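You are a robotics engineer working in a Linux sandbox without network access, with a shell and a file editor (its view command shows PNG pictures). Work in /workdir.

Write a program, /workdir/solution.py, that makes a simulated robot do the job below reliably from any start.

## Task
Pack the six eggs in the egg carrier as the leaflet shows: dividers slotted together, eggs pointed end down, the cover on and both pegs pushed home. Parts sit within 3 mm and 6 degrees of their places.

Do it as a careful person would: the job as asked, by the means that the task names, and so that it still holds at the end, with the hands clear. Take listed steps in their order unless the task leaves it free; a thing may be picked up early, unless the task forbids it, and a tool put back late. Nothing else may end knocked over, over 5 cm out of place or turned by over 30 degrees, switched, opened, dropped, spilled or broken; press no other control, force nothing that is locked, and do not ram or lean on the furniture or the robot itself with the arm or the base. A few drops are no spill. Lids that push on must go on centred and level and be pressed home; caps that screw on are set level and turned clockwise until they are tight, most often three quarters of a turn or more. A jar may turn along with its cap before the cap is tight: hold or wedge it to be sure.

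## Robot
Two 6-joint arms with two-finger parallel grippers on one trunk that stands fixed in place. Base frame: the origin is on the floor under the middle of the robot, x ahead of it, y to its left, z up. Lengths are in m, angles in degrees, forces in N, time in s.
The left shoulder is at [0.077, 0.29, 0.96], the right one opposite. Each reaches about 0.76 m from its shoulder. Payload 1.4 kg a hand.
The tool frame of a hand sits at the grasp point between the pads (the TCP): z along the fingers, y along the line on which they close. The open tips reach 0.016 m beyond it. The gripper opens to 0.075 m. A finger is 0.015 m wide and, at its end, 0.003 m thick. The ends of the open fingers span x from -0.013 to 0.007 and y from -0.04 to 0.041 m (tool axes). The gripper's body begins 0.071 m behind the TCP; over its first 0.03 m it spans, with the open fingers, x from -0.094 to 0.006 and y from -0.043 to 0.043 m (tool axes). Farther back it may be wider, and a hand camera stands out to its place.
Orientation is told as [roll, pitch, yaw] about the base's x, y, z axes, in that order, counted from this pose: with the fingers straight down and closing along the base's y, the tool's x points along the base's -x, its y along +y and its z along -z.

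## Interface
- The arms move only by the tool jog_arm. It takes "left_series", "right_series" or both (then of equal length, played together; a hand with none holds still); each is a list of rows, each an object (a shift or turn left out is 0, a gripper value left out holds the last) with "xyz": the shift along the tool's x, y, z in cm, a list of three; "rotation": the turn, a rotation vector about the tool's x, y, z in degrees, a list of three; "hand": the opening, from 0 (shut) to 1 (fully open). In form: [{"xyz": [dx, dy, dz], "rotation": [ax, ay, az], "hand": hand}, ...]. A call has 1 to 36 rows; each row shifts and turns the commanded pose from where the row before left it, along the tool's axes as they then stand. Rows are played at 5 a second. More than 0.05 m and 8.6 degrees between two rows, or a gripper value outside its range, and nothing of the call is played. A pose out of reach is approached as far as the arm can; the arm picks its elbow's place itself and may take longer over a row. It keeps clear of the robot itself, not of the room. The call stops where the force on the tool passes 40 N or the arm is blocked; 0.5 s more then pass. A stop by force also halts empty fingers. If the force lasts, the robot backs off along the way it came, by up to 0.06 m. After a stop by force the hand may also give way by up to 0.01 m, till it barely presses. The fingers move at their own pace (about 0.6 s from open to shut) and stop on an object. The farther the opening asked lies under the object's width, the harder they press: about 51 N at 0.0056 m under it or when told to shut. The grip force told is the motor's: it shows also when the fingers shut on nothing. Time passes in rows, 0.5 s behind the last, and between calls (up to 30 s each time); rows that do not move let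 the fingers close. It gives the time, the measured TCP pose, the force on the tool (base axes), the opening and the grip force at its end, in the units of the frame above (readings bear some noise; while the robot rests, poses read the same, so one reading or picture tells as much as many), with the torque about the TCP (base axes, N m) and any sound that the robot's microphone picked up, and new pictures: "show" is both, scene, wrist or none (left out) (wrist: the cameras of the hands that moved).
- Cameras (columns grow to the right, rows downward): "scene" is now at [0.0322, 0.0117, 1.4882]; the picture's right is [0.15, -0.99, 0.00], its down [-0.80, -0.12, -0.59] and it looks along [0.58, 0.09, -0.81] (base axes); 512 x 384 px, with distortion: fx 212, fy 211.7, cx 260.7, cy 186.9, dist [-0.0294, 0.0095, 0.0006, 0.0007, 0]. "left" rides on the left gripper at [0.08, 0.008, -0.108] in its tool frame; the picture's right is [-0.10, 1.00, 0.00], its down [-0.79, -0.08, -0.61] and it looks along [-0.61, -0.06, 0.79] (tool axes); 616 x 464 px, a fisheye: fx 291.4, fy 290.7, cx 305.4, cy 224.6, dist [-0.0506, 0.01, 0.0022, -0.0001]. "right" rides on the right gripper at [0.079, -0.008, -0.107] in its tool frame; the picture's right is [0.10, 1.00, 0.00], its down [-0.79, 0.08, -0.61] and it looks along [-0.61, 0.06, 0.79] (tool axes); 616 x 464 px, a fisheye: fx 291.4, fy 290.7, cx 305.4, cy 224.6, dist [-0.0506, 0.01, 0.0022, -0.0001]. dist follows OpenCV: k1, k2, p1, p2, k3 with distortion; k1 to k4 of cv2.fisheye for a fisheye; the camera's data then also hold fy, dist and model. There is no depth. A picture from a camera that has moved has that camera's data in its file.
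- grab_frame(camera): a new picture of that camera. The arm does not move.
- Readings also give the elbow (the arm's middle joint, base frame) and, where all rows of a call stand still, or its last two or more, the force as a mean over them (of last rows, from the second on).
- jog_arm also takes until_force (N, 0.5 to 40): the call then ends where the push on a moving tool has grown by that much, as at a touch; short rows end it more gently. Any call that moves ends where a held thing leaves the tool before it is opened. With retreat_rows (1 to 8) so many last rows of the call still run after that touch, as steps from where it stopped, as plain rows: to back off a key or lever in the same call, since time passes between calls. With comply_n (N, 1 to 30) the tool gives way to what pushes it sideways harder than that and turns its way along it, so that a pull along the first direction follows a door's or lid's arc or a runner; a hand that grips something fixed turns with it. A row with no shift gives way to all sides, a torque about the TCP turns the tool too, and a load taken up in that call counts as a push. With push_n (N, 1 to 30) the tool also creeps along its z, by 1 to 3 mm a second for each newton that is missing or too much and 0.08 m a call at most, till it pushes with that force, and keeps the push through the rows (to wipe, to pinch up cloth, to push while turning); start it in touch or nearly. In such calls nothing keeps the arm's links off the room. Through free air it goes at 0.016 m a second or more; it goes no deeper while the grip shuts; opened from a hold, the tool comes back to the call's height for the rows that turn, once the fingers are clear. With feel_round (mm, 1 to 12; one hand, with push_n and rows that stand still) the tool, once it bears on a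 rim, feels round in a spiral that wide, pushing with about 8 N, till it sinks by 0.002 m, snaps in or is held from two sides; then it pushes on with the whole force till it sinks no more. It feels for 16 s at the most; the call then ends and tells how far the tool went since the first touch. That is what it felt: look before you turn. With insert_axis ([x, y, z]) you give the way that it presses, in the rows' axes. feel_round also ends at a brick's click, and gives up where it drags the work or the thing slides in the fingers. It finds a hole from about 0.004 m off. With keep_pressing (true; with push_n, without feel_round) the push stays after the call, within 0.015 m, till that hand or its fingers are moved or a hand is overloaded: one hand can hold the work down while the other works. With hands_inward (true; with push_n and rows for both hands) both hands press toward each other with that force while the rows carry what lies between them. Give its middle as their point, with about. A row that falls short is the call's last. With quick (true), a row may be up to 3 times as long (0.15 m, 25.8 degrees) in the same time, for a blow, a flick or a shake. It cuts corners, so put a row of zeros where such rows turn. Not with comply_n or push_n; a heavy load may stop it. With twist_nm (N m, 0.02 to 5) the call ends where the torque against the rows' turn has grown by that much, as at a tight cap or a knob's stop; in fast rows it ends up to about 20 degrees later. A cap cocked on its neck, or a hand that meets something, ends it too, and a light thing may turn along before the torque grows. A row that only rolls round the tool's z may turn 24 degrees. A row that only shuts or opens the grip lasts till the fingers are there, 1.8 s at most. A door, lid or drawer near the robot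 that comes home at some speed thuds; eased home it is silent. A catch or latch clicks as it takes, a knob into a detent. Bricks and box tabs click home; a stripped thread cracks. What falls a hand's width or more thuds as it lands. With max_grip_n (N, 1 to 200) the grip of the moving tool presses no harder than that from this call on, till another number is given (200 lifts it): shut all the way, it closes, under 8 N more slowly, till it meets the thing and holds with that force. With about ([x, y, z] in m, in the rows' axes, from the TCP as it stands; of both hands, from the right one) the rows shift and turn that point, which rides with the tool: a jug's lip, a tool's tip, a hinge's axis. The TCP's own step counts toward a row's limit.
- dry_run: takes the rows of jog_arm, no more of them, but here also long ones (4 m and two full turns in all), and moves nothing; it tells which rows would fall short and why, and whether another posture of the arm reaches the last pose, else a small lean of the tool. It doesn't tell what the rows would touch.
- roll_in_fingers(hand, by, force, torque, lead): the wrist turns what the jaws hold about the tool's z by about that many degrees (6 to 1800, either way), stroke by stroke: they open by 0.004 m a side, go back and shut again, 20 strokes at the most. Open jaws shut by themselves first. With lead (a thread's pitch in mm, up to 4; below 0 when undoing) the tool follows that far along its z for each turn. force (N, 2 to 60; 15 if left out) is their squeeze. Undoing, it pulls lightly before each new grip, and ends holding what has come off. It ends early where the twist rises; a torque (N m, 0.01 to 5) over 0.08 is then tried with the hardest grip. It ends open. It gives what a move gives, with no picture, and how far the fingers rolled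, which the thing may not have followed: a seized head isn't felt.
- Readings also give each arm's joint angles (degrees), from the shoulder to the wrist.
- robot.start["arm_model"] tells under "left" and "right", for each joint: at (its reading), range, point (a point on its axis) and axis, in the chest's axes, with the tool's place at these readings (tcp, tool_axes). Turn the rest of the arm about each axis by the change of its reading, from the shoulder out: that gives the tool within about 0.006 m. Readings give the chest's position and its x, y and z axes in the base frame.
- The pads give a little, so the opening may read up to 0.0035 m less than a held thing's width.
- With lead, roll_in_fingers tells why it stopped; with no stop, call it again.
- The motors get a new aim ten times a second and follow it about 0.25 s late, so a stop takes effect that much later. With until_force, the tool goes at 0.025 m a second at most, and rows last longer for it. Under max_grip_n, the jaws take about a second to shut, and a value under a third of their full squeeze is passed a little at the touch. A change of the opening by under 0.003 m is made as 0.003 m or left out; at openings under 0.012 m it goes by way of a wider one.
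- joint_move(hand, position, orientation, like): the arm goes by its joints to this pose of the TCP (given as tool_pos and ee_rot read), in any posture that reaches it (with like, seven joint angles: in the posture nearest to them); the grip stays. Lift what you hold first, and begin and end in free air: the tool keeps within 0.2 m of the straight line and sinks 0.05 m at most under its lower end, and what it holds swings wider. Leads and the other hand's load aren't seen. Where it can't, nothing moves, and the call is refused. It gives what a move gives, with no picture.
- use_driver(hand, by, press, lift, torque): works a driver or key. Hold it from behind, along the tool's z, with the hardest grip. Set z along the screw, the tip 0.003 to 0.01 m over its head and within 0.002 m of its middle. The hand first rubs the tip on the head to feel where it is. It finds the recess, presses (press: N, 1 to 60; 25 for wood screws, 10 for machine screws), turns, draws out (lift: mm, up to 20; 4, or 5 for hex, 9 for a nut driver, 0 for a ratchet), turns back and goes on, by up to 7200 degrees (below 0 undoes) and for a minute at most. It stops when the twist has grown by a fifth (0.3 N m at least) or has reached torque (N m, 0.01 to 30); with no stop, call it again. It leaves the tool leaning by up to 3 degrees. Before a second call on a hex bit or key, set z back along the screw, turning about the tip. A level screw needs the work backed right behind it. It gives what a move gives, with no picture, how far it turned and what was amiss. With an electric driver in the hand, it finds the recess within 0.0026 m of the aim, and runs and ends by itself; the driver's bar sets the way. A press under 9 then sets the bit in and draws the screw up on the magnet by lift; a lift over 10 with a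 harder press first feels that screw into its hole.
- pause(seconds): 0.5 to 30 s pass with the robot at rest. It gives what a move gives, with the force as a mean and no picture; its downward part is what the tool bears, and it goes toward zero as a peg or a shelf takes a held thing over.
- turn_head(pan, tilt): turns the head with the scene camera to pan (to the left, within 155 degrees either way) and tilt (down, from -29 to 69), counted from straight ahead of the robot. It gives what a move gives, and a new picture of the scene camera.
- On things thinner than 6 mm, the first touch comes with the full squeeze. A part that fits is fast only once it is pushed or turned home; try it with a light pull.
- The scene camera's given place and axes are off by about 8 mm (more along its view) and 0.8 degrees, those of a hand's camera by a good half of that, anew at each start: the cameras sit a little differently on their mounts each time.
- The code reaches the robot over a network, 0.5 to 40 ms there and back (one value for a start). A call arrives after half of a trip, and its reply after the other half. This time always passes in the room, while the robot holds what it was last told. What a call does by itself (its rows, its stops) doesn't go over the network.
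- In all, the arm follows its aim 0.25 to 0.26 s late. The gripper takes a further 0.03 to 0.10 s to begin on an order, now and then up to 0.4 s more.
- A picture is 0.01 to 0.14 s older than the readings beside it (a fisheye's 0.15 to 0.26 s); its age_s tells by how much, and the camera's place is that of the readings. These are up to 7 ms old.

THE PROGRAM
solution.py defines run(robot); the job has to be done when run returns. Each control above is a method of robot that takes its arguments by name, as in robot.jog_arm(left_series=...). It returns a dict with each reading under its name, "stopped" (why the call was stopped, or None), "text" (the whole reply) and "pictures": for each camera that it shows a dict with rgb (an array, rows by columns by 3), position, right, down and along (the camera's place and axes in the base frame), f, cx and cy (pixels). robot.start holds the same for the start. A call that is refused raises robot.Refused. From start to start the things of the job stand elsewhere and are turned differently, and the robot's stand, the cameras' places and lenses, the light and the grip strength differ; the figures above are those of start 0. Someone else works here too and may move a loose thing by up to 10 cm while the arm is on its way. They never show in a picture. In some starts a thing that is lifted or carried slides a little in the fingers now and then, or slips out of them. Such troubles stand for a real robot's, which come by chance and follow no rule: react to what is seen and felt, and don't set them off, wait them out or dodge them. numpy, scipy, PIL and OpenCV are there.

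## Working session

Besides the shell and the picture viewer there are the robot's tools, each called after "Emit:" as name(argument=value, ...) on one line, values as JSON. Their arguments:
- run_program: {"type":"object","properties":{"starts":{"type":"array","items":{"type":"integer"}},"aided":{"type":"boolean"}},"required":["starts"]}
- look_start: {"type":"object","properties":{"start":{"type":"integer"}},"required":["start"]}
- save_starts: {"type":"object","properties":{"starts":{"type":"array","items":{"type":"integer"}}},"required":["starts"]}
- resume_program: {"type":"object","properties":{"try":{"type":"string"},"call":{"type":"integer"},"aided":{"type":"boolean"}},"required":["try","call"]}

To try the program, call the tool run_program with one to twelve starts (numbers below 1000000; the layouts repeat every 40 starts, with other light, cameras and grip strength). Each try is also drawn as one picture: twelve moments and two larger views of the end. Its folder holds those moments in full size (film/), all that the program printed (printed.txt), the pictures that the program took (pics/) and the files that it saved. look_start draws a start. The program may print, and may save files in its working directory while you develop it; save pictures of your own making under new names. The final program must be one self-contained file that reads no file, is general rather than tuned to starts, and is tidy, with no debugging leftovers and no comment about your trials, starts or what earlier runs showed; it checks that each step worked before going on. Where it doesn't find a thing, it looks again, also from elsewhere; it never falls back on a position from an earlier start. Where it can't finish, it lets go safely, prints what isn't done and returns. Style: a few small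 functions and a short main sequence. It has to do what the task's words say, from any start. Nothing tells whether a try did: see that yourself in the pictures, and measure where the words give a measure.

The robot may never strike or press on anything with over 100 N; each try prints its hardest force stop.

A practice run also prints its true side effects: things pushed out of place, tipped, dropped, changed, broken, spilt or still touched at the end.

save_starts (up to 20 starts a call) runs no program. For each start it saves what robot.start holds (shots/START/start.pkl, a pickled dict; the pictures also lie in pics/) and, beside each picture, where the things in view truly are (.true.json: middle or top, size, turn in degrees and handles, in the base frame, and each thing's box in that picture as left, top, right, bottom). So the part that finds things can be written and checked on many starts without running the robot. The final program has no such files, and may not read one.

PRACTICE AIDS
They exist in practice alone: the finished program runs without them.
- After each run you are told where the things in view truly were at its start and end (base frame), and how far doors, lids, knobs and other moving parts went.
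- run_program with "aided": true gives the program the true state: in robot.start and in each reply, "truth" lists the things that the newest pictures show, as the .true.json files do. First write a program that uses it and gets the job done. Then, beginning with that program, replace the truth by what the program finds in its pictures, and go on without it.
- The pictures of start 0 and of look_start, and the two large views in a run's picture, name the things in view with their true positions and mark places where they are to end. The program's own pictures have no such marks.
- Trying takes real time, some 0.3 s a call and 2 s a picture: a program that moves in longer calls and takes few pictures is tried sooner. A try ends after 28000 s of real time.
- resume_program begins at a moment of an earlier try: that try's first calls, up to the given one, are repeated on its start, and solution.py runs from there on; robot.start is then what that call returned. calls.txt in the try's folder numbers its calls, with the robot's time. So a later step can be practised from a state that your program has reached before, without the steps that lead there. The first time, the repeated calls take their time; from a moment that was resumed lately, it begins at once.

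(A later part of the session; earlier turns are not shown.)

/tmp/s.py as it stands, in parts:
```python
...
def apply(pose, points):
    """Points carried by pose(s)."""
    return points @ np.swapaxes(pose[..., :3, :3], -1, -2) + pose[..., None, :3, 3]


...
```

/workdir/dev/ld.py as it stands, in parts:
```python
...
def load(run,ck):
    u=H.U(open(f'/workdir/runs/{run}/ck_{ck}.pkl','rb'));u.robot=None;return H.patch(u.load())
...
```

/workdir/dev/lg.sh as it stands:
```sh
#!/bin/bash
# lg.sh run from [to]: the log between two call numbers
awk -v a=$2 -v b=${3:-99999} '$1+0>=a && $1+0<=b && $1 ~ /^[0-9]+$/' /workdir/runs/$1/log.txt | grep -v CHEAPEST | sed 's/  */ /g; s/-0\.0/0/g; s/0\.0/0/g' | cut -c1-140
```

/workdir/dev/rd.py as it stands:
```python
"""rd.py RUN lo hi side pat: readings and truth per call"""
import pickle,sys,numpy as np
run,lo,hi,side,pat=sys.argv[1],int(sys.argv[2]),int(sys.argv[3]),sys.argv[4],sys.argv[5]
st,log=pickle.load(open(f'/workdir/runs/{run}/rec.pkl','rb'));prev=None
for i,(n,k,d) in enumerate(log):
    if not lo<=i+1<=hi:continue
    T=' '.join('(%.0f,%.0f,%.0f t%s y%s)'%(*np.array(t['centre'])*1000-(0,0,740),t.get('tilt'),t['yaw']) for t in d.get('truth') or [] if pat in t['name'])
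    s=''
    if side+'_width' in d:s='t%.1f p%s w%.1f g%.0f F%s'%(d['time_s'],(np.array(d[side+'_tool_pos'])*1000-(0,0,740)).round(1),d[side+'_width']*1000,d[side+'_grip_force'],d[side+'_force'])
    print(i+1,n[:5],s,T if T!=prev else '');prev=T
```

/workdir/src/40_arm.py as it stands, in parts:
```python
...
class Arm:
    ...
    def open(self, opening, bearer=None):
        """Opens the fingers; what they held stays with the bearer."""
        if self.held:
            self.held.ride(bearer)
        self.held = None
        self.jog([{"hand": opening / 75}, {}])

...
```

```bash
cd /workdir; dev/lg.sh 051_start78 440 660 | cut -c1-150; python3 dev/rd.py 051_start78 606 631 left brown | cut -c1-70
```

```text
 440 see l carrier 0.96 moved [-0.3 -0.6 1.1 0 0.2 -0.1]
 440 see r divider 0.83 moved [-1.4 -0.5 -0.8 0.1 0 -0.3]
 440 => divider [-31.4 2.0 21.1] ypr [-89.8 0.1 -0.4] F [-0.4 -0.3 -1.0]
 440 CHECKPOINT 5
 440 ##### egg 1 of 6
 440 APPROACH egg
 441 travel r [260 -320 990] q [ -4. -13. 114. 71. 0. 6.]
 442 travel l [294.1 -10.6 833.5] q [-55. 21. 113. 21. -8. -22.]
 444 see l egg 0.73 moved [-0.2 -2.9 7.3 -0.3 -0.1 -0.6]
 449 slide l 5 calls way [0.7 -8.3 -22.5] err [-0.3 0.3 -0.2 -0.1 -0.2 0.2] lead [-1.8 -1.3 -1.8]
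 451 see l egg 0.60 moved [-1.1 -0.7 0.2 0 0 0]
 459 slide l 8 calls way [0.1 -5.1 -20.9] err [0 0.1 0 0 0 0.1] lead [-2.5 0.1 -2.1]
 461 see l egg 0.34 moved [-0.1 -0.3 -0.3 0 0 0]
 461 FAILED in approach : the egg is not where it was
 461 RECOVER
 468 slide l 6 calls way [-1.4 7.4 38.5] err [-0.4 -0.7 0.3 0.1 -0.2 -0.3] lead [1.1 -0.8 4.1]
 468 REFIND egg
 469 travel l [260 420 990] q [ 31. -12. 111. 67. -4. -30.]
 470 travel r [271.4 -24.9 956.0] q [ 49. 17. 89. 68. -6. -35.]
 473 travel r [279.2 -89.6 976.3] q [ 42. 3. 103. 63. 11. 41.]
 475 FALLEN 0.94 [297.6 -22.5 771.3] tilt 2 to 59 true [0.297, 025, 0.774] 0 -90
 476 travel r [290.8 -17.2 874.6] q [ 50. 18. 107. 40. -7. -20.]
 479 travel r [295.3 -7.7 849.4] q [ 50. 23. 107. 35. 5. 19.]
 481 FALLEN 0.92 [296.4 -22.4 775.8] tilt 2 to -112 true [0.297, 025, 0.774] 0 -90
 481 APPROACH egg
 482 travel r [260 -320 990] q [ -4. -13. 114. 71. 1. 6.]
 483 travel l [296.8 -9.8 836.4] q [-54. 24. 108. 27. -11. -37.]
 485 see l egg 0.77 moved [-0.6 -6.1 3.6 -0.8 0.8 -0.2]
 491 slide l 6 calls way [-1.6 -10 -25.7] err [-0.7 0 -0.1 -0.3 0.2 -0.2] lead [-2.3 -0.3 -2.1]
 493 see l egg 0.67 moved [-0.1 0.7 1.0 0 0 0]
 501 slide l 8 calls way [0.2 -3.2 -20.5] err [0.1 -0.2 -0.5 0 0.1 -0.1] lead [-1.2 0.4 -0.4]
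 503 see l egg 0.52 moved [-0.8 -0.3 0.5 0 0 0]
 505 shut l 42.0
 508 slide l 3 calls way [0 0 18.0] err [-0.6 -0.2 0.3 0.2 0 -0.1] lead [1.8 -2.0 4.5]
 508 PUT
 544 carry l 36 calls err [-0.8 0.4 -1.1 0.1 0 0] lo [-1.4 -2.0 -5.3] hi [3.1 1.7 3.8]
 546 see l carrier 0.88 moved [0.7 0.3 -0.5 0.2 -0.2 0]
 546 => egg [62.7 -29.7 52.7] ypr [-44.9 0.2 0] grip [9.7 0.1 38.5] F [-0.1 0.2 -0.9]
 551 slide l 5 calls way [1.2 -0.8 -13.7] err [0 -0.6 -0.1 0 0.1 0] lead [0.4 -1.6 0.4]
 553 see l carrier 0.87 moved [-0.4 -0.3 -0.3 -0.1 -0.1 -0.1]
 553 => egg [61.9 -31.4 38.8] ypr [-44.9 0.1 0.2] grip [9.9 0.1 38.7] F [1.0 -0.5 -0.5]
 559 slide l 6 calls way [-0.5 0 -20.8] err [0.5 0.2 -0.2 0 -0.2 0.1] lead [0 -0.9 -0.6]
 561 see l carrier 0.85 moved [0.3 0.4 0.2 -0.1 -0.1 0.2]
 561 => egg [61.5 -31.2 17.5] ypr [-45.1 -0.1 0] grip [9.9 0.1 38.7] F [0.2 -0.2 -0.2]
 570 slide l 9 calls way [-0.1 0.4 -11.5] err [0.6 -0.8 0.1 -0.4 -0.2 0.1] lead [-2.4 1.4 -1.1]
 572 see l carrier 0.77 moved [0 0.3 0.2 0.2 -0.1 -0.1]
 572 => egg [60.8 -31.6 5.6] ypr [-44.8 0.4 -0.4] grip [9.9 0.1 38.7] F [1.7 -0.5 1.2]
 581 slide l 7 calls way [0 0 45.0] err [-0.5 -0.9 0 -0.1 0.1 -0.3] lead [0.7 -0.2 2.6]
 581 APPROVE egg
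 583 see l carrier 0.88 moved [0.3 -0.4 -0.2 -0.1 0.4 -0.1]
 583 => egg [60.6 -31.7 5.5] ypr [-44.9 0.6 -0.4] F [0.7 0 -1.2]
 583 CHECKPOINT 6
 583 ##### egg 2 of 6
 583 APPROACH egg
 584 travel l [477.2 55.9 829.3] q [-32. 38. 87. 27. 0. 1.]
 586 see l egg 0.93 moved [2.5 -1.8 1.2 0.3 -0.7 -0.6]
 592 slide l 6 calls way [5.3 -4.6 -28.7] err [0.4 -0.3 0.6 0.2 -0.1 0.1] lead [0 -0.7 -0.9]
 594 see l egg 0.93 moved [-0.2 0.3 0.9 0 0 0]
 603 slide l 9 calls way [3.0 -0.7 -20.4] err [-0.3 0.1 -0.1 0 0.1 0.1] lead [0.6 0.9 -1.5]
 605 see l egg 0.89 moved [-0.1 2.0 1.0 -0.1 0 0]
 612 slide l 7 calls way [0.2 1.9 1.0] err [-0.7 -1.1 0.4 -0.1 0 -0.1] lead [1.1 -0.7 4.1]
 614 see l egg 0.84 moved [-0.6 -1.5 0.4 -0.1 0 0]
 616 shut l 41.7
 619 slide l 3 calls way [0 0 18.0] err [0.2 0.5 -1.2 0 0 0] lead [2.4 -1.6 6.9]
 619 PUT
 629 RECOVER
 630 shut l 0
 639 slide l 7 calls way [0 0 45.0] err [0.6 0.3 -0.3 0.1 0.3 0.1] lead [1.7 -1.2 5.8]
 639 REFIND egg
 640 travel l [401.2 160.4 976.7] q [-26. 18. 85. 65. -5. -34.]
 643 travel l [362.0 110.8 969.2] q [-36. 10. 95. 57. 13. 44.]
 645 FALLEN 0.86 [451.3 126.9 759.9] tilt 81 to 164 true [0.45, 0.128, 0.761] 85 -106.0
 646 travel l [447.7 115.4 842.7] q [-27. 30. 97. 33. -9. -31.]
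 649 travel l [460.8 119.6 842.7] q [-27. 33. 94. 34. 11. 36.]
 651 FALLEN 0.91 [449.9 128.1 761.4] tilt 84 to 165 true [0.45, 0.128, 0.761] 85 -106.0
 651 APPROACH egg
 652 travel l [260 420 990] q [ 31. -12. 112. 67. -4. -29.]
 653 travel r [300.2 -113.5 832.1] q [ 33. 13. 125. 35. 20. 65.]
 655 see r egg 0.69 moved [-2.1 2.6 2.5 -0.4 -0.8 0.3]
606 jog_a t657.3 p[485.2  35.9  50.5] w60.0 g0 F[0.1, -0.3, 0.2] (367,
607 jog_a t658.0 p[484.9  36.   50.3] w60.0 g0 F[2.0, -0.8, -0.9] 
608 jog_a t658.7 p[484.8  36.2  50.2] w60.0 g0 F[1.0, -0.6, -0.6] 
609 jog_a t659.4 p[482.4  38.4  47.2] w60.0 g0 F[0.8, -0.3, -0.9] 
610 jog_a t660.1 p[481.7  38.9  47.8] w60.0 g0 F[-1.2, 0.4, -1.5] 
611 jog_a t661.0 p[485.9  36.1  53.2] w60.0 g0 F[6.0, -3.9, -1.2] 
612 jog_a t661.7 p[483.4  35.2  51.8] w60.0 g0 F[-3.0, 1.8, 0.0] 
613 pause t662.7 p[483.8  35.7  51.9] w60.0 g0 F[0.7, 0.1, 0.1] 
614 grab_  
615 jog_a t663.6 p[483.9  35.7  52.1] w60.0 g0 F[2.7, -2.0, -1.3] 
616 jog_a t666.2 p[484.4  36.1  51.9] w41.7 g21 F[-0.2, -0.4, 0.5] (36
617 jog_a t667.0 p[483.   37.7  52.6] w41.7 g20 F[-4.8, 3.7, 0.3] (367
618 jog_a t667.8 p[482.   36.5  59.3] w41.7 g21 F[6.4, -3.6, -3.6] (36
619 jog_a t668.5 p[484.4  36.7  68.8] w42.6 g0 F[0.5, 0.8, -1.7] (367,
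620 jog_a t680.1 p[486.2  35.6  69.8] w38.7 g25 F[0.3, -0.2, 0.4] (367
621 jog_a t680.8 p[482.7  44.7  67.9] w38.7 g25 F[-0.4, -1.0, 2.8] (36
622 jog_a t681.6 p[479.   50.8  67.8] w38.7 g25 F[3.1, -2.7, 0.6] (367
623 jog_a t682.3 p[470.7  60.6  67.2] w38.7 g24 F[3.2, -1.8, 0.6] (367
624 jog_a t683.0 p[462.5  70.9  66.6] w38.7 g25 F[3.5, -2.7, 2.0] (367
625 jog_a t683.7 p[456.2  76.   66.2] w38.7 g24 F[3.2, -2.9, 2.3] (367
626 jog_a t684.5 p[449.   83.1  65.6] w38.7 g24 F[3.9, -4.5, 2.5] (367
627 jog_a t685.2 p[435.3  95.   63.3] w38.1 g21 F[4.1, -2.5, 1.6] (367
628 jog_a t686.4 p[426.7 117.   60.1] w20.7 g0 F[2.0, -2.8, 1.9] (367,
629 jog_a t687.3 p[427.  117.1  63.1] w2.7 g1 F[2.7, -2.9, 1.6] (367,2
630 jog_a t688.6 p[426.9 116.6  62.9] w0.0 g40 F[-0.9, 0.0, 1.4] 
631 jog_a t689.3 p[427.  116.4  63.1] w0.0 g40 F[-1.1, 0.3, 0.7] 
```

```bash
cd /workdir; dev/lg.sh 051_start78 960 1300 | cut -c1-150; cat dev/eg.py
```

```text
 960 see r carrier 0.97 moved [0.1 0.1 0.6 -0.2 0.2 -0.1]
 960 see r egg 0.86 moved [-0.6 -1.4 -1.7 0 -0.1 0]
 960 => egg [-0.1 30.5 6.0] ypr [-37.9 -0.3 0.2] F [0 0.2 -1.4]
 960 CHECKPOINT 9
 960 ##### egg 5 of 6
 960 APPROACH egg
 961 travel r [360.5 -167.6 834.0] q [ 27. 16. 119. 34. -18. -54.]
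 963 see r egg 0.84 moved [-0.7 -1.9 -0.5 -0.1 0.1 0.9]
 970 slide r 7 calls way [4.6 -7.7 -32.5] err [0.9 1.3 -0.1 0 -0.1 0.3] lead [0 -2.8 -2.8]
 972 see r egg 0.86 moved [-0.4 0.3 -0.1 0 0 0]
 977 slide r 5 calls way [2.7 -1.9 -20.1] err [0 -0.2 0.5 0 0.1 0] lead [-1.2 -2.8 -3.2]
 979 see r egg 0.77 moved [0 -0.4 -0.4 0 0 0]
 981 shut r 41.7
 984 slide r 3 calls way [0 0 18.0] err [-1.7 -1.6 -1.4 0 0.4 -0.2] lead [1.1 -0.7 3.2]
 984 PUT
 985 RECOVER
 986 shut r 0
 995 slide r 7 calls way [0 0 45.0] err [-0.8 -1.1 -2.0 0.1 0.2 -0.2] lead [1.7 0.7 2.2]
 995 REFIND egg
 996 travel r [311.9 -153.6 968.4] q [ 31. 1. 107. 62. -13. -42.]
 999 travel r [344.9 -201.9 975.3] q [20. 8. 96. 69. 5. 36.]
1001 FALLEN 0.89 [375.0 -175.1 772.3] tilt 15 to 19 true [0.374, -0.175, 0.774] 15 -99.0
1002 travel r [389.3 -170.6 850.4] q [ 22. 20. 110. 37. -11. -33.]
1005 travel r [375.7 -160.1 850.4] q [ 23. 19. 113. 35. 9. 33.]
1007 FALLEN 0.77 [373.5 -175.8 773.2] tilt 12 to 17 true [0.374, -0.175, 0.774] 15 -99.0
1007 APPROACH egg
1008 travel r [368.0 -178.5 835.6] q [ 21. 23. 110. 39. 1. 2.]
1010 see r egg 0.87 moved [0.6 0 -1.0 0.7 -0.3 -1.0]
1016 slide r 6 calls way [2.8 -0.7 -29.6] err [-0.9 -1.1 0 0 0.3 -0.4] lead [-0.6 -0.8 -2.1]
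1018 see r egg 0.88 moved [-0.6 0.4 0.1 0 0 0]
1023 slide r 5 calls way [2.0 2.0 -21.8] err [-0.1 0.2 -0.2 0.1 -0.1 -0.1] lead [-0.5 0.4 -1.9]
1025 see r egg 0.91 moved [-0.6 0.9 -0.1 0 0 0]
1031 slide r 6 calls way [-0.6 1.2 0.2] err [-0.4 0.1 -0.3 -0.1 0 -0.1] lead [0.8 0.8 -0.7]
1033 see r egg 0.88 moved [0.3 -0.4 -0.1 0 0 0]
1035 shut r 42.0
1038 slide r 3 calls way [0 0 18.0] err [-0.2 0 -0.6 0 0.1 0] lead [1.9 0.7 3.3]
1038 PUT
1062 carry r 24 calls err [-2.1 -2.4 -8.1 -0.9 0.6 0] lo [-2.1 -2.4 -8.1] hi [1.8 1.2 4.0]
1064 see r carrier 0.81 moved [0.4 -0.6 -0.6 0.1 0 0]
1064 => egg [-64.3 -27.9 46.1] ypr [-67.5 0.9 -0.6] grip [10.2 0.2 39.6] F [0.3 0.8 -1.9]
1071 slide r 7 calls way [2.6 1.7 -7.2] err [-0.2 0 -0.5 0 0.1 0.1] lead [1.4 1.3 -0.2]
1073 see r carrier 0.89 moved [1.2 -0.9 -0.4 0 0 -0.2]
1073 => egg [-61.1 -29.7 38.9] ypr [-67.2 0.1 0] grip [10.2 0.1 39.6] F [0.7 0.8 0.1]
1085 slide r 12 calls way [1.1 -0.8 -20.9] err [-0.1 -0.1 2.4 0 0.1 0] lead [3.6 0 -8.0]
1087 see r carrier 0.83 moved [0.7 -0.7 -0.5 0 0 -0.1]
1087 => egg [-61.4 -30.3 20.9] ypr [-67.4 0.1 0.1] grip [10.2 0.1 39.6] F [-1.7 -2.1 4.2]
1097 slide r 10 calls way [0.5 -0.6 -14.9] err [-0.1 0.4 14.1 0.1 0 0.1] lead [5.0 -2.3 -8.0]
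1099 see r carrier 0.82 moved [0.8 0.1 -0.6 -0.1 -0.1 -0.1]
1099 => egg [-61.6 -30.1 20.5] ypr [-67.3 0.1 0.2] grip [10.2 0.2 39.6] F [-2.8 -0.2 9.1]
1101 slide r 1 calls way [1.7 0.2 -3.6] err [-2.9 1.0 2.8 0.2 0.4 0.4] lead [1.9 -0.7 -1.8]
1105 slide r 4 calls way [3.0 -1.1 18.2] err [0.5 -1.1 -1.4 -0.3 0.1 -0.2] lead [3.4 2.8 7.8]
1107 see r carrier 0.84 moved [-0.8 0.5 1.3 0.1 0 0.2]
1107 => egg [-63.2 -31.6 36.6] ypr [-67.9 0.2 -0.3] grip [10.2 0.1 39.6] F [0.3 -0.7 -1.1]
1112 slide r 5 calls way [-0.6 1.0 2.4] err [0.2 -0.5 -0.2 0 -0.1 0] lead [2.7 2.8 6.8]
1114 see r carrier 0.86 moved [-0.1 0.5 0 0 0 0.1]
1114 => egg [-63.1 -31.2 38.9] ypr [-67.6 -0.1 0] grip [10.2 0.1 39.6] F [0 -0.3 -1.5]
1126 slide r 12 calls way [-0.3 1.2 -20.9] err [0.1 0.1 2.1 -0.1 0.1 0.1] lead [4.6 0.3 -8.0]
1128 see r carrier 0.83 moved [0.7 -0.6 -0.9 0 0 -0.1]
1128 => egg [-61.3 -30.4 20.9] ypr [-67.4 0.1 0] grip [10.3 0.1 39.6] F [-0.4 -0.5 4.9]
1138 slide r 10 calls way [0.5 -0.7 -15.0] err [0 0.6 14.4 -0.1 0.1 0] lead [6.2 -2.8 -8.0]
1140 see r carrier 0.82 moved [0.8 0 -0.5 -0.1 -0.1 -0.1]
1140 => egg [-61.5 -30.2 20.7] ypr [-67.5 0.1 0] grip [10.3 0.1 39.6] F [-4.2 -3.1 8.7]
1142 slide r 1 calls way [3.5 0.5 -3.4] err [-2.2 -0.2 2.3 -0.2 0.4 0.2] lead [1.4 0.2 -1.5]
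1146 slide r 4 calls way [2.2 0.2 18.7] err [-1.2 -0.5 -2.1 -0.2 0.1 -0.1] lead [4.3 1.7 7.8]
1146 FAILED in put : the egg does not go into its place
1146 RECOVER
1147 shut r 39.9
1154 slide r 6 calls way [-5.2 -5.1 38.6] err [-0.3 -0.8 -0.3 0 -0.1 0.1] lead [1.6 3.1 6.7]
1154 PUT
1155 carry r 1 calls err [-3.3 -2.3 -1.5 -0.5 0.2 -0.1]
1157 see r carrier 0.83 moved [-1.0 0.4 0.9 0 0.2 0.2]
1157 => egg [-64.8 -28.1 51.2] ypr [-67.8 0.2 -0.5] grip [10.3 0.1 39.6] F [-1.6 -0.6 0.1]
1165 slide r 8 calls way [2.9 2.5 -12.3] err [0.1 -0.2 -0.5 -0.1 0.1 0] lead [5.1 1.6 6.0]
1167 see r carrier 0.87 moved [0.8 -0.1 0.4 0.1 -0.1 -0.1]
1167 => egg [-61.9 -30.6 38.5] ypr [-67.4 0.2 -0.1] grip [10.3 0.1 39.6] F [-0.8 -0.7 -1.4]
1179 slide r 12 calls way [0.2 -0.1 -20.6] err [-0.8 0.2 1.7 0.1 0.2 0.1] lead [8.0 1.1 -8.0]
1181 see r carrier 0.82 moved [0.3 0 -0.9 -0.2 -0.2 0]
1181 => egg [-61.8 -29.9 20.4] ypr [-67.4 0.2 0.4] grip [10.3 0.1 39.6] F [-2.9 -2.3 4.7]
1191 slide r 10 calls way [0.8 0.1 -14.4] err [-0.8 0.2 13.7 0 0.1 0] lead [8.0 0.1 -8.0]
1193 see r carrier 0.81 moved [0.2 0.2 -0.4 0.1 0 0]
1193 => egg [-62.0 -30 20.2] ypr [-67.4 0.1 0] grip [10.3 0.1 39.6] F [-2.3 -2.0 8.9]
1195 slide r 1 calls way [4.5 1.0 -1.3] err [-3.1 -1.8 -0.2 -0.3 0.6 0.1] lead [2.0 1.1 0.1]
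1200 slide r 5 calls way [3.1 1.7 21.2] err [0.1 -0.2 -0.7 -0.1 0.2 0.1] lead [3.7 2.0 7.5]
1202 see r carrier 0.85 moved [-0.4 0.1 1.6 0.1 0.1 0.2]
1202 => egg [-62.3 -31.0 36.8] ypr [-67.6 0.1 -0.1] grip [10.3 0.1 39.6] F [0.1 -0.9 -1.2]
1209 slide r 7 calls way [0 0.2 2.2] err [0.5 -0.8 0.9 0 0.1 0.1] lead [3.1 1.9 5.7]
1211 see r carrier 0.85 moved [0 0.2 -0.4 0 0 -0.1]
1211 => egg [-62.9 -31.5 40.2] ypr [-67.3 0.1 0.1] grip [10.3 0.1 39.6] F [0.7 0.4 -0.8]
1223 slide r 12 calls way [-0.7 1.0 -22.2] err [-0.6 -0.5 1.8 0 0.2 0.1] lead [7.1 2.1 -8.0]
1225 see r carrier 0.84 moved [0.4 -0.3 -0.5 0 -0.1 0]
1225 => egg [-62.1 -29.9 20.2] ypr [-67.4 0.2 0.1] grip [10.3 0.1 39.6] F [-1.7 0 4.8]
1235 slide r 10 calls way [0.9 0.2 -14.2] err [-0.8 0.1 13.4 0 0.3 0.1] lead [8.0 1.7 -8.0]
1237 see r carrier 0.83 moved [0.1 0.4 -0.5 0 0 0.1]
1237 => egg [-62.2 -29.8 20] ypr [-67.5 0.2 0.1] grip [10.3 0.1 39.6] F [-3.3 -3.3 9.9]
1239 slide r 1 calls way [4.7 1.6 -0.8] err [-3.2 -2.4 0.3 -0.3 0.7 0.1] lead [2.1 1.6 -0.2]
1244 slide r 5 calls way [3.3 2.4 20.7] err [0.7 0.6 1.0 0.1 -0.2 -0.1] lead [4.6 1.6 7.7]
1244 FAILED in put : the egg does not go into its place
1244 RECOVER
1245 shut r 39.6
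1252 slide r 6 calls way [-5.2 -5.2 38.6] err [-0.2 0.8 -1.1 0.1 0.1 0] lead [1.1 3.7 7.7]
1252 PUT_BACK
1278 RECOVER
1279 shut r 0
1288 slide r 7 calls way [0 0 45.0] err [-0.3 0 -1.1 0 -0.1 0.1] lead [0.2 0.3 2.4]
1288 REFIND egg
1289 travel r [313.3 -152.2 967.6] q [ 30. 1. 107. 61. -12. -41.]
1292 travel r [346.5 -200.4 974.6] q [20. 8. 96. 69. 6. 37.]
1294 FALLEN 0.92 [391.5 -124.5 778.1] tilt 88 to -39 true [0.389, -0.124, 0.781] 85 15.0
1295 travel r [405.2 -118.6 856.2] q [ 28. 26. 99. 41. -11. -33.]
1298 travel r [390.6 -109.6 856.2] q [ 29. 25. 102. 40. 9. 33.]
1300 FALLEN 0.93 [389.5 -122.9 779.1] tilt 86 to -40 true [0.389, -0.124, 0.781] 85 15.0
1300 TURN_EGG 86
1300 APPROACH egg
"""eg.py RUN lo hi: eggs' tilts and the cover's pose relative to the carrier"""
from lib import *
run=sys.argv[1];st,log=pickle.load(open(f'/workdir/runs/{run}/rec.pkl','rb'));prev=None;ref=None
for i in range(int(sys.argv[2]),min(len(log),int(sys.argv[3]))):
    n,k,r=log[i];T=r.get('truth') or [];C=[t for t in T if t['name']=='egg carrier']
    if not C or n=='grab_frame':continue
    c=C[0];C=flat(*np.array(c['centre'][:2])*1000,c['yaw']);E={};cv=''
    for t in T:
        p=apply(inv(C),np.array([t['centre']])*1000)[0]
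        if 'cover' in t['name']:cv='%s t%s'%((p-(0,0,28)).round(),t['tilt'])
        for j,s in enumerate(CUPS):
            if 'brown' in t['name'] and norm(p-(*s,34))<9:E[j]='%d%s'%(t['tilt'],(p-(*s,34)).round().astype(int) if t['tilt']>4 else '')
    s=' '.join(E.get(j,'-') for j in range(6))
    if s!=prev or len(sys.argv)>4:print(i+1,c['centre'],c['tilt'],cv,'|',s,'F',r.get('left_force'))
    prev=s
```

```bash
cd /workdir; cat > dev/held.py <<'E'
"""held.py RUN lo hi side pat: the nearest thing relative to the tool reading"""
import pickle,sys,numpy as np
run,lo,hi,side,pat=sys.argv[1],int(sys.argv[2]),int(sys.argv[3]),sys.argv[4],sys.argv[5]
st,log=pickle.load(open(f'/workdir/runs/{run}/rec.pkl','rb'));prev=None
for i,(n,k,d) in enumerate(log):
    if not lo<=i+1<=hi or side+'_width' not in d:continue
    p=np.array(d[side+'_tool_pos'])*1000
    T=[t for t in d.get('truth') or [] if pat in t['name']];s=''
    if T:
        t=min(T,key=lambda t:np.linalg.norm(np.array(t['centre'])*1000-p));c=np.array(t['centre'])*1000
        s='rel %s z%.0f t%s'%((c-p).round(),c[2]-740,t.get('tilt'))
    key=(round(d[side+'_width']*2000),t.get('tilt') if T else 0)
    if len(sys.argv)>6 or key!=prev:print(i+1,n[:5],'t%.1f'%d['time_s'],'w%.1f g%.0f'%(d[side+'_width']*1000,d[side+'_grip_force']),s)
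    prev=key
E
python3 dev/held.py 051_start78 615 631 left brown 1; echo; python3 dev/held.py 051_start78 980 987 right brown 1; echo;  python3 dev/held.py 051_start78 1034 1280 right brown; echo;  python3 dev/held.py 051_start78 504 575 left brown
```

```text
615 jog_a t663.6 w60.0 g0 rel [  5.  14. -24.] z28 t0
616 jog_a t666.2 w41.7 g21 rel [  5.  14. -24.] z28 t1
617 jog_a t667.0 w41.7 g20 rel [  5.  13. -24.] z29 t2
618 jog_a t667.8 w41.7 g21 rel [  5.  16. -24.] z35 t2
619 jog_a t668.5 w42.6 g0 rel [  5.  14. -41.] z28 t6
620 jog_a t680.1 w38.7 g25 rel [  5.  13. -40.] z30 t7
621 jog_a t680.8 w38.7 g25 rel [  3.  11. -40.] z28 t7
622 jog_a t681.6 w38.7 g25 rel [  4.  11. -40.] z28 t8
623 jog_a t682.3 w38.7 g24 rel [  4.  11. -39.] z28 t8
624 jog_a t683.0 w38.7 g25 rel [  4.  11. -39.] z28 t9
625 jog_a t683.7 w38.7 g24 rel [  5.  11. -38.] z28 t11
626 jog_a t684.5 w38.7 g24 rel [  5.  11. -38.] z28 t13
627 jog_a t685.2 w38.1 g21 rel [  9.  10. -36.] z27 t27
628 jog_a t686.4 w20.7 g0 rel [ 22.   9. -39.] z21 t85
629 jog_a t687.3 w2.7 g1 rel [ 23.  11. -42.] z21 t85
630 jog_a t688.6 w0.0 g40 rel [ 23.  11. -42.] z21 t85
631 jog_a t689.3 w0.0 g40 rel [ 23.  12. -42.] z21 t85

980 jog_a t1032.8 w60.0 g0 rel [  3.   2. -11.] z34 t0
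981 jog_a t1035.1 w41.7 g21 rel [  4.   2. -11.] z34 t0
982 jog_a t1035.8 w41.7 g21 rel [  4.   2. -11.] z37 t1
983 jog_a t1036.5 w41.7 g21 rel [  4.   3. -10.] z46 t0
984 jog_a t1037.3 w42.6 g0 rel [  6.   4. -27.] z34 t1
985 jog_a t1043.8 w0.0 g40 rel [  5.  -1. -40.] z34 t15
986 jog_a t1045.1 w0.0 g40 rel [  6.  -0. -40.] z34 t15
987 jog_a t1045.8 w0.0 g40 rel [  6.   0. -40.] z34 t15

1034 jog_a t1103.5 w60.0 g0 rel [  2.   4. -10.] z34 t15
1035 jog_a t1105.8 w42.0 g21 rel [  2.   4. -10.] z34 t15
1037 jog_a t1107.2 w42.0 g21 rel [  1.   4. -11.] z43 t16
1038 jog_a t1108.0 w42.0 g21 rel [  1.   4. -10.] z51 t15
1040 jog_a t1114.9 w42.0 g21 rel [  2.   5. -10.] z56 t14
1043 jog_a t1117.1 w42.0 g21 rel [  1.   5. -10.] z53 t13
1044 jog_a t1117.8 w42.0 g21 rel [  2.   5. -10.] z52 t12
1046 jog_a t1119.3 w42.0 g20 rel [  2.   5. -10.] z53 t11
1048 jog_a t1120.8 w42.0 g21 rel [  0.   7. -10.] z53 t10
1049 jog_a t1121.5 w42.9 g0 rel [  4.   8. -14.] z48 t15
1050 jog_a t1122.2 w41.7 g20 rel [  5.   9. -14.] z48 t15
1052 jog_a t1123.7 w41.7 g20 rel [  4.   9. -14.] z48 t14
1053 jog_a t1124.4 w42.6 g0 rel [  4.  12. -22.] z48 t17
1054 jog_a t1125.1 w39.9 g20 rel [  5.  12. -22.] z60 t18
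1055 jog_a t1125.8 w39.9 g21 rel [  6.  11. -21.] z71 t17
1058 jog_a t1128.0 w39.9 g20 rel [  5.  13. -21.] z77 t16
1060 jog_a t1129.5 w39.9 g20 rel [  5.  13. -22.] z67 t15
1061 jog_a t1130.2 w39.9 g20 rel [  6.  13. -22.] z51 t14
1062 jog_a t1130.9 w39.9 g21 rel [  5.  13. -24.] z63 t16
1065 jog_a t1133.2 w39.9 g20 rel [  4.  14. -22.] z64 t15
1103 jog_a t1161.1 w39.9 g26 rel [  4.  13. -23.] z39 t16
1104 jog_a t1161.8 w39.9 g26 rel [  5.  13. -22.] z48 t15
1116 jog_a t1170.5 w39.9 g25 rel [  5.  14. -21.] z56 t14
1117 jog_a t1171.3 w39.9 g25 rel [  4.  14. -22.] z47 t15
1141 jog_a t1188.5 w39.9 g25 rel [  4.  14. -22.] z38 t16
1149 jog_a t1194.9 w39.9 g25 rel [  3.  14. -23.] z51 t17
1150 jog_a t1195.6 w39.9 g25 rel [  5.  13. -22.] z62 t16
1153 jog_a t1197.8 w39.9 g26 rel [  4.  13. -22.] z85 t15
1154 jog_a t1198.5 w39.9 g25 rel [  5.  14. -23.] z89 t16
1162 jog_a t1206.1 w39.9 g26 rel [  3.  14. -22.] z55 t15
1163 jog_a t1207.0 w39.9 g25 rel [  5.  14. -22.] z53 t16
1169 jog_a t1211.3 w39.9 g25 rel [  3.  14. -22.] z55 t15
1171 jog_a t1212.7 w39.9 g25 rel [  6.  13. -22.] z42 t16
1174 jog_a t1214.9 w39.9 g25 rel [  3.  15. -22.] z38 t15
1176 jog_a t1216.4 w39.6 g25 rel [  3.  14. -21.] z38 t15
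1184 jog_a t1222.1 w39.6 g24 rel [  4.  14. -21.] z38 t16
1197 jog_a t1231.7 w39.6 g25 rel [  3.  13. -22.] z38 t17
1198 jog_a t1232.6 w39.6 g24 rel [  4.  13. -22.] z45 t16
1214 jog_a t1244.2 w39.6 g25 rel [  4.  14. -21.] z49 t15
1215 jog_a t1245.0 w39.6 g25 rel [  5.  13. -21.] z42 t16
1238 jog_a t1261.7 w39.6 g25 rel [  4.  13. -22.] z35 t17
1242 jog_a t1264.6 w39.6 g25 rel [  3.  14. -22.] z45 t16
1247 jog_a t1268.8 w39.6 g24 rel [  4.  12. -23.] z53 t17
1251 jog_a t1271.9 w39.6 g25 rel [  4.  14. -22.] z87 t16
1254 jog_a t1279.8 w39.6 g25 rel [  5.  14. -22.] z104 t15
1255 jog_a t1280.6 w39.6 g25 rel [  2.  15. -21.] z89 t16
1256 jog_a t1281.3 w39.6 g25 rel [  3.  14. -21.] z69 t17
1258 jog_a t1282.8 w39.6 g25 rel [  3.  15. -22.] z70 t16
1260 jog_a t1284.2 w39.6 g24 rel [  5.  13. -22.] z67 t18
1261 jog_a t1284.9 w39.6 g24 rel [  3.  12. -23.] z61 t20
1264 jog_a t1287.1 w39.6 g25 rel [  5.  11. -22.] z45 t18
1265 jog_a t1287.8 w39.6 g25 rel [  4.  12. -22.] z40 t20
1266 jog_a t1288.6 w39.6 g25 rel [  4.  13. -22.] z42 t19
1267 jog_a t1289.3 w39.6 g24 rel [  5.  13. -21.] z48 t18
1271 jog_a t1292.4 w39.6 g24 rel [  5.  14. -20.] z48 t17
1274 jog_a t1294.6 w39.6 g24 rel [  5.  11. -22.] z42 t21
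1275 jog_a t1295.3 w39.6 g24 rel [  4.  12. -22.] z36 t22
1278 jog_a t1299.7 w0.0 g40 rel [ 20.  34. -20.] z41 t85

504 jog_a t566.6 w60.3 g0 rel [  9.  19. -23.] z34 t0
505 jog_a t569.0 w42.0 g21 rel [  9.  18. -22.] z34 t0
507 jog_a t570.4 w42.0 g20 rel [ 10.  18. -23.] z43 t1
508 jog_a t571.4 w42.0 g21 rel [ 10.  18. -23.] z52 t0
510 jog_a t582.9 w42.0 g20 rel [  9.  17. -22.] z56 t1
511 jog_a t583.7 w42.0 g20 rel [  8.  16. -21.] z52 t0
516 jog_a t587.4 w42.0 g20 rel [  6.  15. -21.] z54 t1
530 jog_a t597.7 w42.0 g20 rel [  2.   7. -19.] z41 t2
542 jog_a t606.5 w42.0 g21 rel [  3.   5. -18.] z58 t3
543 jog_a t607.2 w42.0 g20 rel [  3.   4. -18.] z67 t2
547 jog_a t610.2 w42.0 g20 rel [  4.   4. -19.] z81 t3
548 jog_a t611.1 w42.0 g20 rel [  2.   6. -19.] z74 t2
564 jog_a t622.6 w42.0 g21 rel [  3.   4. -19.] z34 t3
574 jog_a t630.3 w51.0 g0 rel [  2.   4. -18.] z34 t3
```

```bash
cd /workdir; cat > dev/lapse.py <<'E'
import pickle,sys,glob,os,numpy as np
for r in sorted(sum((glob.glob('/workdir/runs/'+a) for a in sys.argv[1:]),[])):
    try:st,log=pickle.load(open(r+'/rec.pkl','rb'))
    except Exception:continue
    if len(log)<300:continue
    steps=[(int(l.split()[0]),l.split('#####')[1].strip()) for l in open(r+'/log.txt') if '#####' in l and l.split()[0].isdigit()]
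    shut={'left':None,'right':None};ev=[];last={}
    for i,(n,k,d) in enumerate(log):
        for s in shut:
            if s+'_width' not in d:continue
            h=[row['hand'] for row in k.get(s+'_series',[]) if 'hand' in row]
            w=d[s+'_width']*1000
            if h:shut[s]=w if h[-1]==0 and w>1 else None;last[s]=w
            elif shut[s] is not None:
                if (d[s+'_grip_force']<4 and shut[s]>6) or abs(w-last[s])>(.7 if shut[s]>6 else 9) or (shut[s]<6 and d[s+'_grip_force']<2):
                    ev.append('%d %s w%.1f>%.1f g%.0f'%(i+1,[x for x in steps if x[0]<=i][-1][1][:9],last[s],w,d[s+'_grip_force']))
                last[s]=w
    if ev:print(r[14:],'; '.join(ev))
E
python3 dev/lapse.py '04[4-7]*' '05*' | cut -c1-900
```

```text
045_start20 1124 the cover w17.7>0.0 g40
050_start19 1081 the cover w17.7>0.0 g39
051_start75 1284 peg 2 of  w13.3>13.9 g0
051_start76 474 egg 1 of  w42.1>43.0 g0; 475 egg 1 of  w43.0>42.1 g23
051_start78 619 egg 2 of  w41.7>42.6 g0; 620 egg 2 of  w42.6>38.7 g25; 628 egg 2 of  w38.1>20.7 g0; 629 egg 2 of  w20.7>2.7 g1; 984 egg 5 of  w41.7>42.6 g0; 985 egg 5 of  w42.6>0.0 g40; 1049 egg 5 of  w42.0>42.9 g0; 1050 egg 5 of  w42.9>41.7 g20; 1053 egg 5 of  w41.7>42.6 g0; 1054 egg 5 of  w42.6>39.9 g20; 1278 egg 5 of  w39.3>0.0 g40
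```

```bash
cd /workdir; cat > dev/slides.py <<'E'
"""slides.py globs: held things moving in the hand (truth)"""
import pickle,sys,glob,os,numpy as np
from scipy.spatial.transform import Rotation as Ro
for r in sorted(sum((glob.glob('/workdir/runs/'+a) for a in sys.argv[1:]),[])):
    try:st,log=pickle.load(open(r+'/rec.pkl','rb'))
    except Exception:continue
    if len(log)<300:continue
    steps=[(int(l.split()[0]),l.split('#####')[1].strip()) for l in open(r+'/log.txt') if '#####' in l and l.split()[0].isdigit()]
    shut={'left':None,'right':None};ev=[];last={}
    for i,(n,k,d) in enumerate(log):
        for s in shut:
            if s+'_width' not in d:continue
            h=[row['hand'] for row in k.get(s+'_series',[]) if 'hand' in row]
            w=d[s+'_width']*1000;p=np.array(d[s+'_tool_pos'])*1000;R=Ro.from_euler('xyz',d[s+'_ee_rot'],degrees=True)
            if h and h[-1]>0:shut[s]=None;last.pop(s,None);continue
            if h and w>1 and shut[s] is None:shut[s]=(w,d['time_s'])
            if shut[s] is None:continue
            step=[x for x in steps if x[0]<=i][-1][1]
            pat={'div':'divider','egg':'brown','sta':'brown','the':'cover','peg':'peg','che':'peg','bri':'xx'}.get(step[:3],'xx')
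            T=[t for t in d.get('truth') or [] if pat in t['name']]
            if not T:continue
            t=min(T,key=lambda t:np.linalg.norm(np.array(t['centre'])*1000-p));c=np.array(t['centre'])*1000
            if np.linalg.norm(c-p)>70:continue
            rel=R.inv().apply(c-p)
            if s in last:
                r0,p0,i0,tl=last[s];m=np.linalg.norm(rel-r0)
                if m>3.6+0.05*np.linalg.norm(p-p0) and not(pat=='divider' and d['time_s']-shut[s][1]<9):ev.append('%d %s +%.0fs %.0fmm z%.0f t%d>%d w%.1f'%(i+1,step[:9],d['time_s']-shut[s][1],m,c[2]-740,tl,t.get('tilt',0),w))
            last[s]=(rel,p,i,t.get('tilt',0))
    if ev:print(r[14:],'; '.join(ev))
E
python3 dev/slides.py '04[4-7]*' '05*' | cut -c1-700
```

```text
044_start17 1607 peg 2 of  +11s 21mm z119 t0>2 w17.3
044_start20 389 divider 2 +51s 5mm z52 t3>4 w1.8; 391 divider 2 +52s 6mm z51 t5>6 w1.8; 422 divider 2 +72s 4mm z52 t4>4 w1.8; 487 divider 2 +117s 4mm z52 t5>6 w1.8; 575 divider 2 +176s 4mm z52 t4>4 w1.8; 576 divider 2 +177s 18mm z51 t4>5 w1.8; 577 divider 2 +178s 16mm z50 t5>6 w1.8; 628 divider 2 +222s 6mm z54 t5>4 w1.8; 629 divider 2 +223s 7mm z52 t4>4 w1.8; 720 divider 2 +284s 4mm z53 t5>6 w1.8; 752 divider 2 +305s 10mm z56 t6>6 w1.8; 753 divider 2 +305s 11mm z56 t6>5 w1.8; 808 divider 2 +345s 4mm z92 t11>12 w1.8
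044_start21 396 divider 3 +21s 5mm z62 t6>6 w1.6; 426 divider 3 +41s 14mm z64 t6>5 w1.6; 427 divider 3 +42s 8mm z59 t5>4 w1.6; 428 divider 3 +43s 12mm z52 t4>2 w1.6; 439 divider 3 +50s 22mm z42 t1>2 w1.6; 441 divider 3 +52s 13mm z37 t4>5 w1.6; 442 divider 3 +52s 20mm z49 t5>5 w1.6; 1447 peg 2 of  +14s 4mm z98 t3>3 w13.4; 1457 peg 2 of  +21s 4mm z90 t3>3 w13.4
045_start22 819 egg 4 of  +22s 5mm z76 t1>1 w41.5; 1305 peg 1 of  +11s 18mm z122 t0>3 w13.5; 1466 peg 2 of  +10s 17mm z121 t0>1 w17.2
045_start24 1426 peg 1 of  +10s 10mm z116 t1>2 w13.5
047_start3 1332 peg 1 of  +7s 23mm z116 t0>2 w17.2
050_start12 1257 peg 1 of  +9s 12mm z117 t1>2 w17.3
051_start45 1136 the cover +14s 6mm z148 t1>0 w17.7
051_start69 1099 egg 6 of  +63s 62mm z34 t1>4 w42.0; 1253 peg 1 of  +11s 41mm z122 t1>3 w13.4
051_start74 1437 peg 2 of  +10s 26mm z119 t0>2 w13.3
051_start77 1665 peg 2 of  +7s 11mm z120 t0>1 w17.3
051_start78 619 egg 2 of  +2s 16mm z28 t2>6 w42.6; 627 egg 2 of  +19s 6mm z27 t13>27 w38.1; 628 egg 2 of  +20s 16mm z21 t27>85 w20.7; 984 egg 5 of  +2s 17mm z34 t0>1 w42.6; 985 egg 5 of  +9s 14mm z34 t1>15 w0.0; 1049 egg 5 of  +16s 6mm z48 t10>15 w42.9; 1053 egg 5 of  +19s 8mm z48 t14>17 w42.6; 1278 egg 5 of  +194s 29mm z41 t22>85 w0.0
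```

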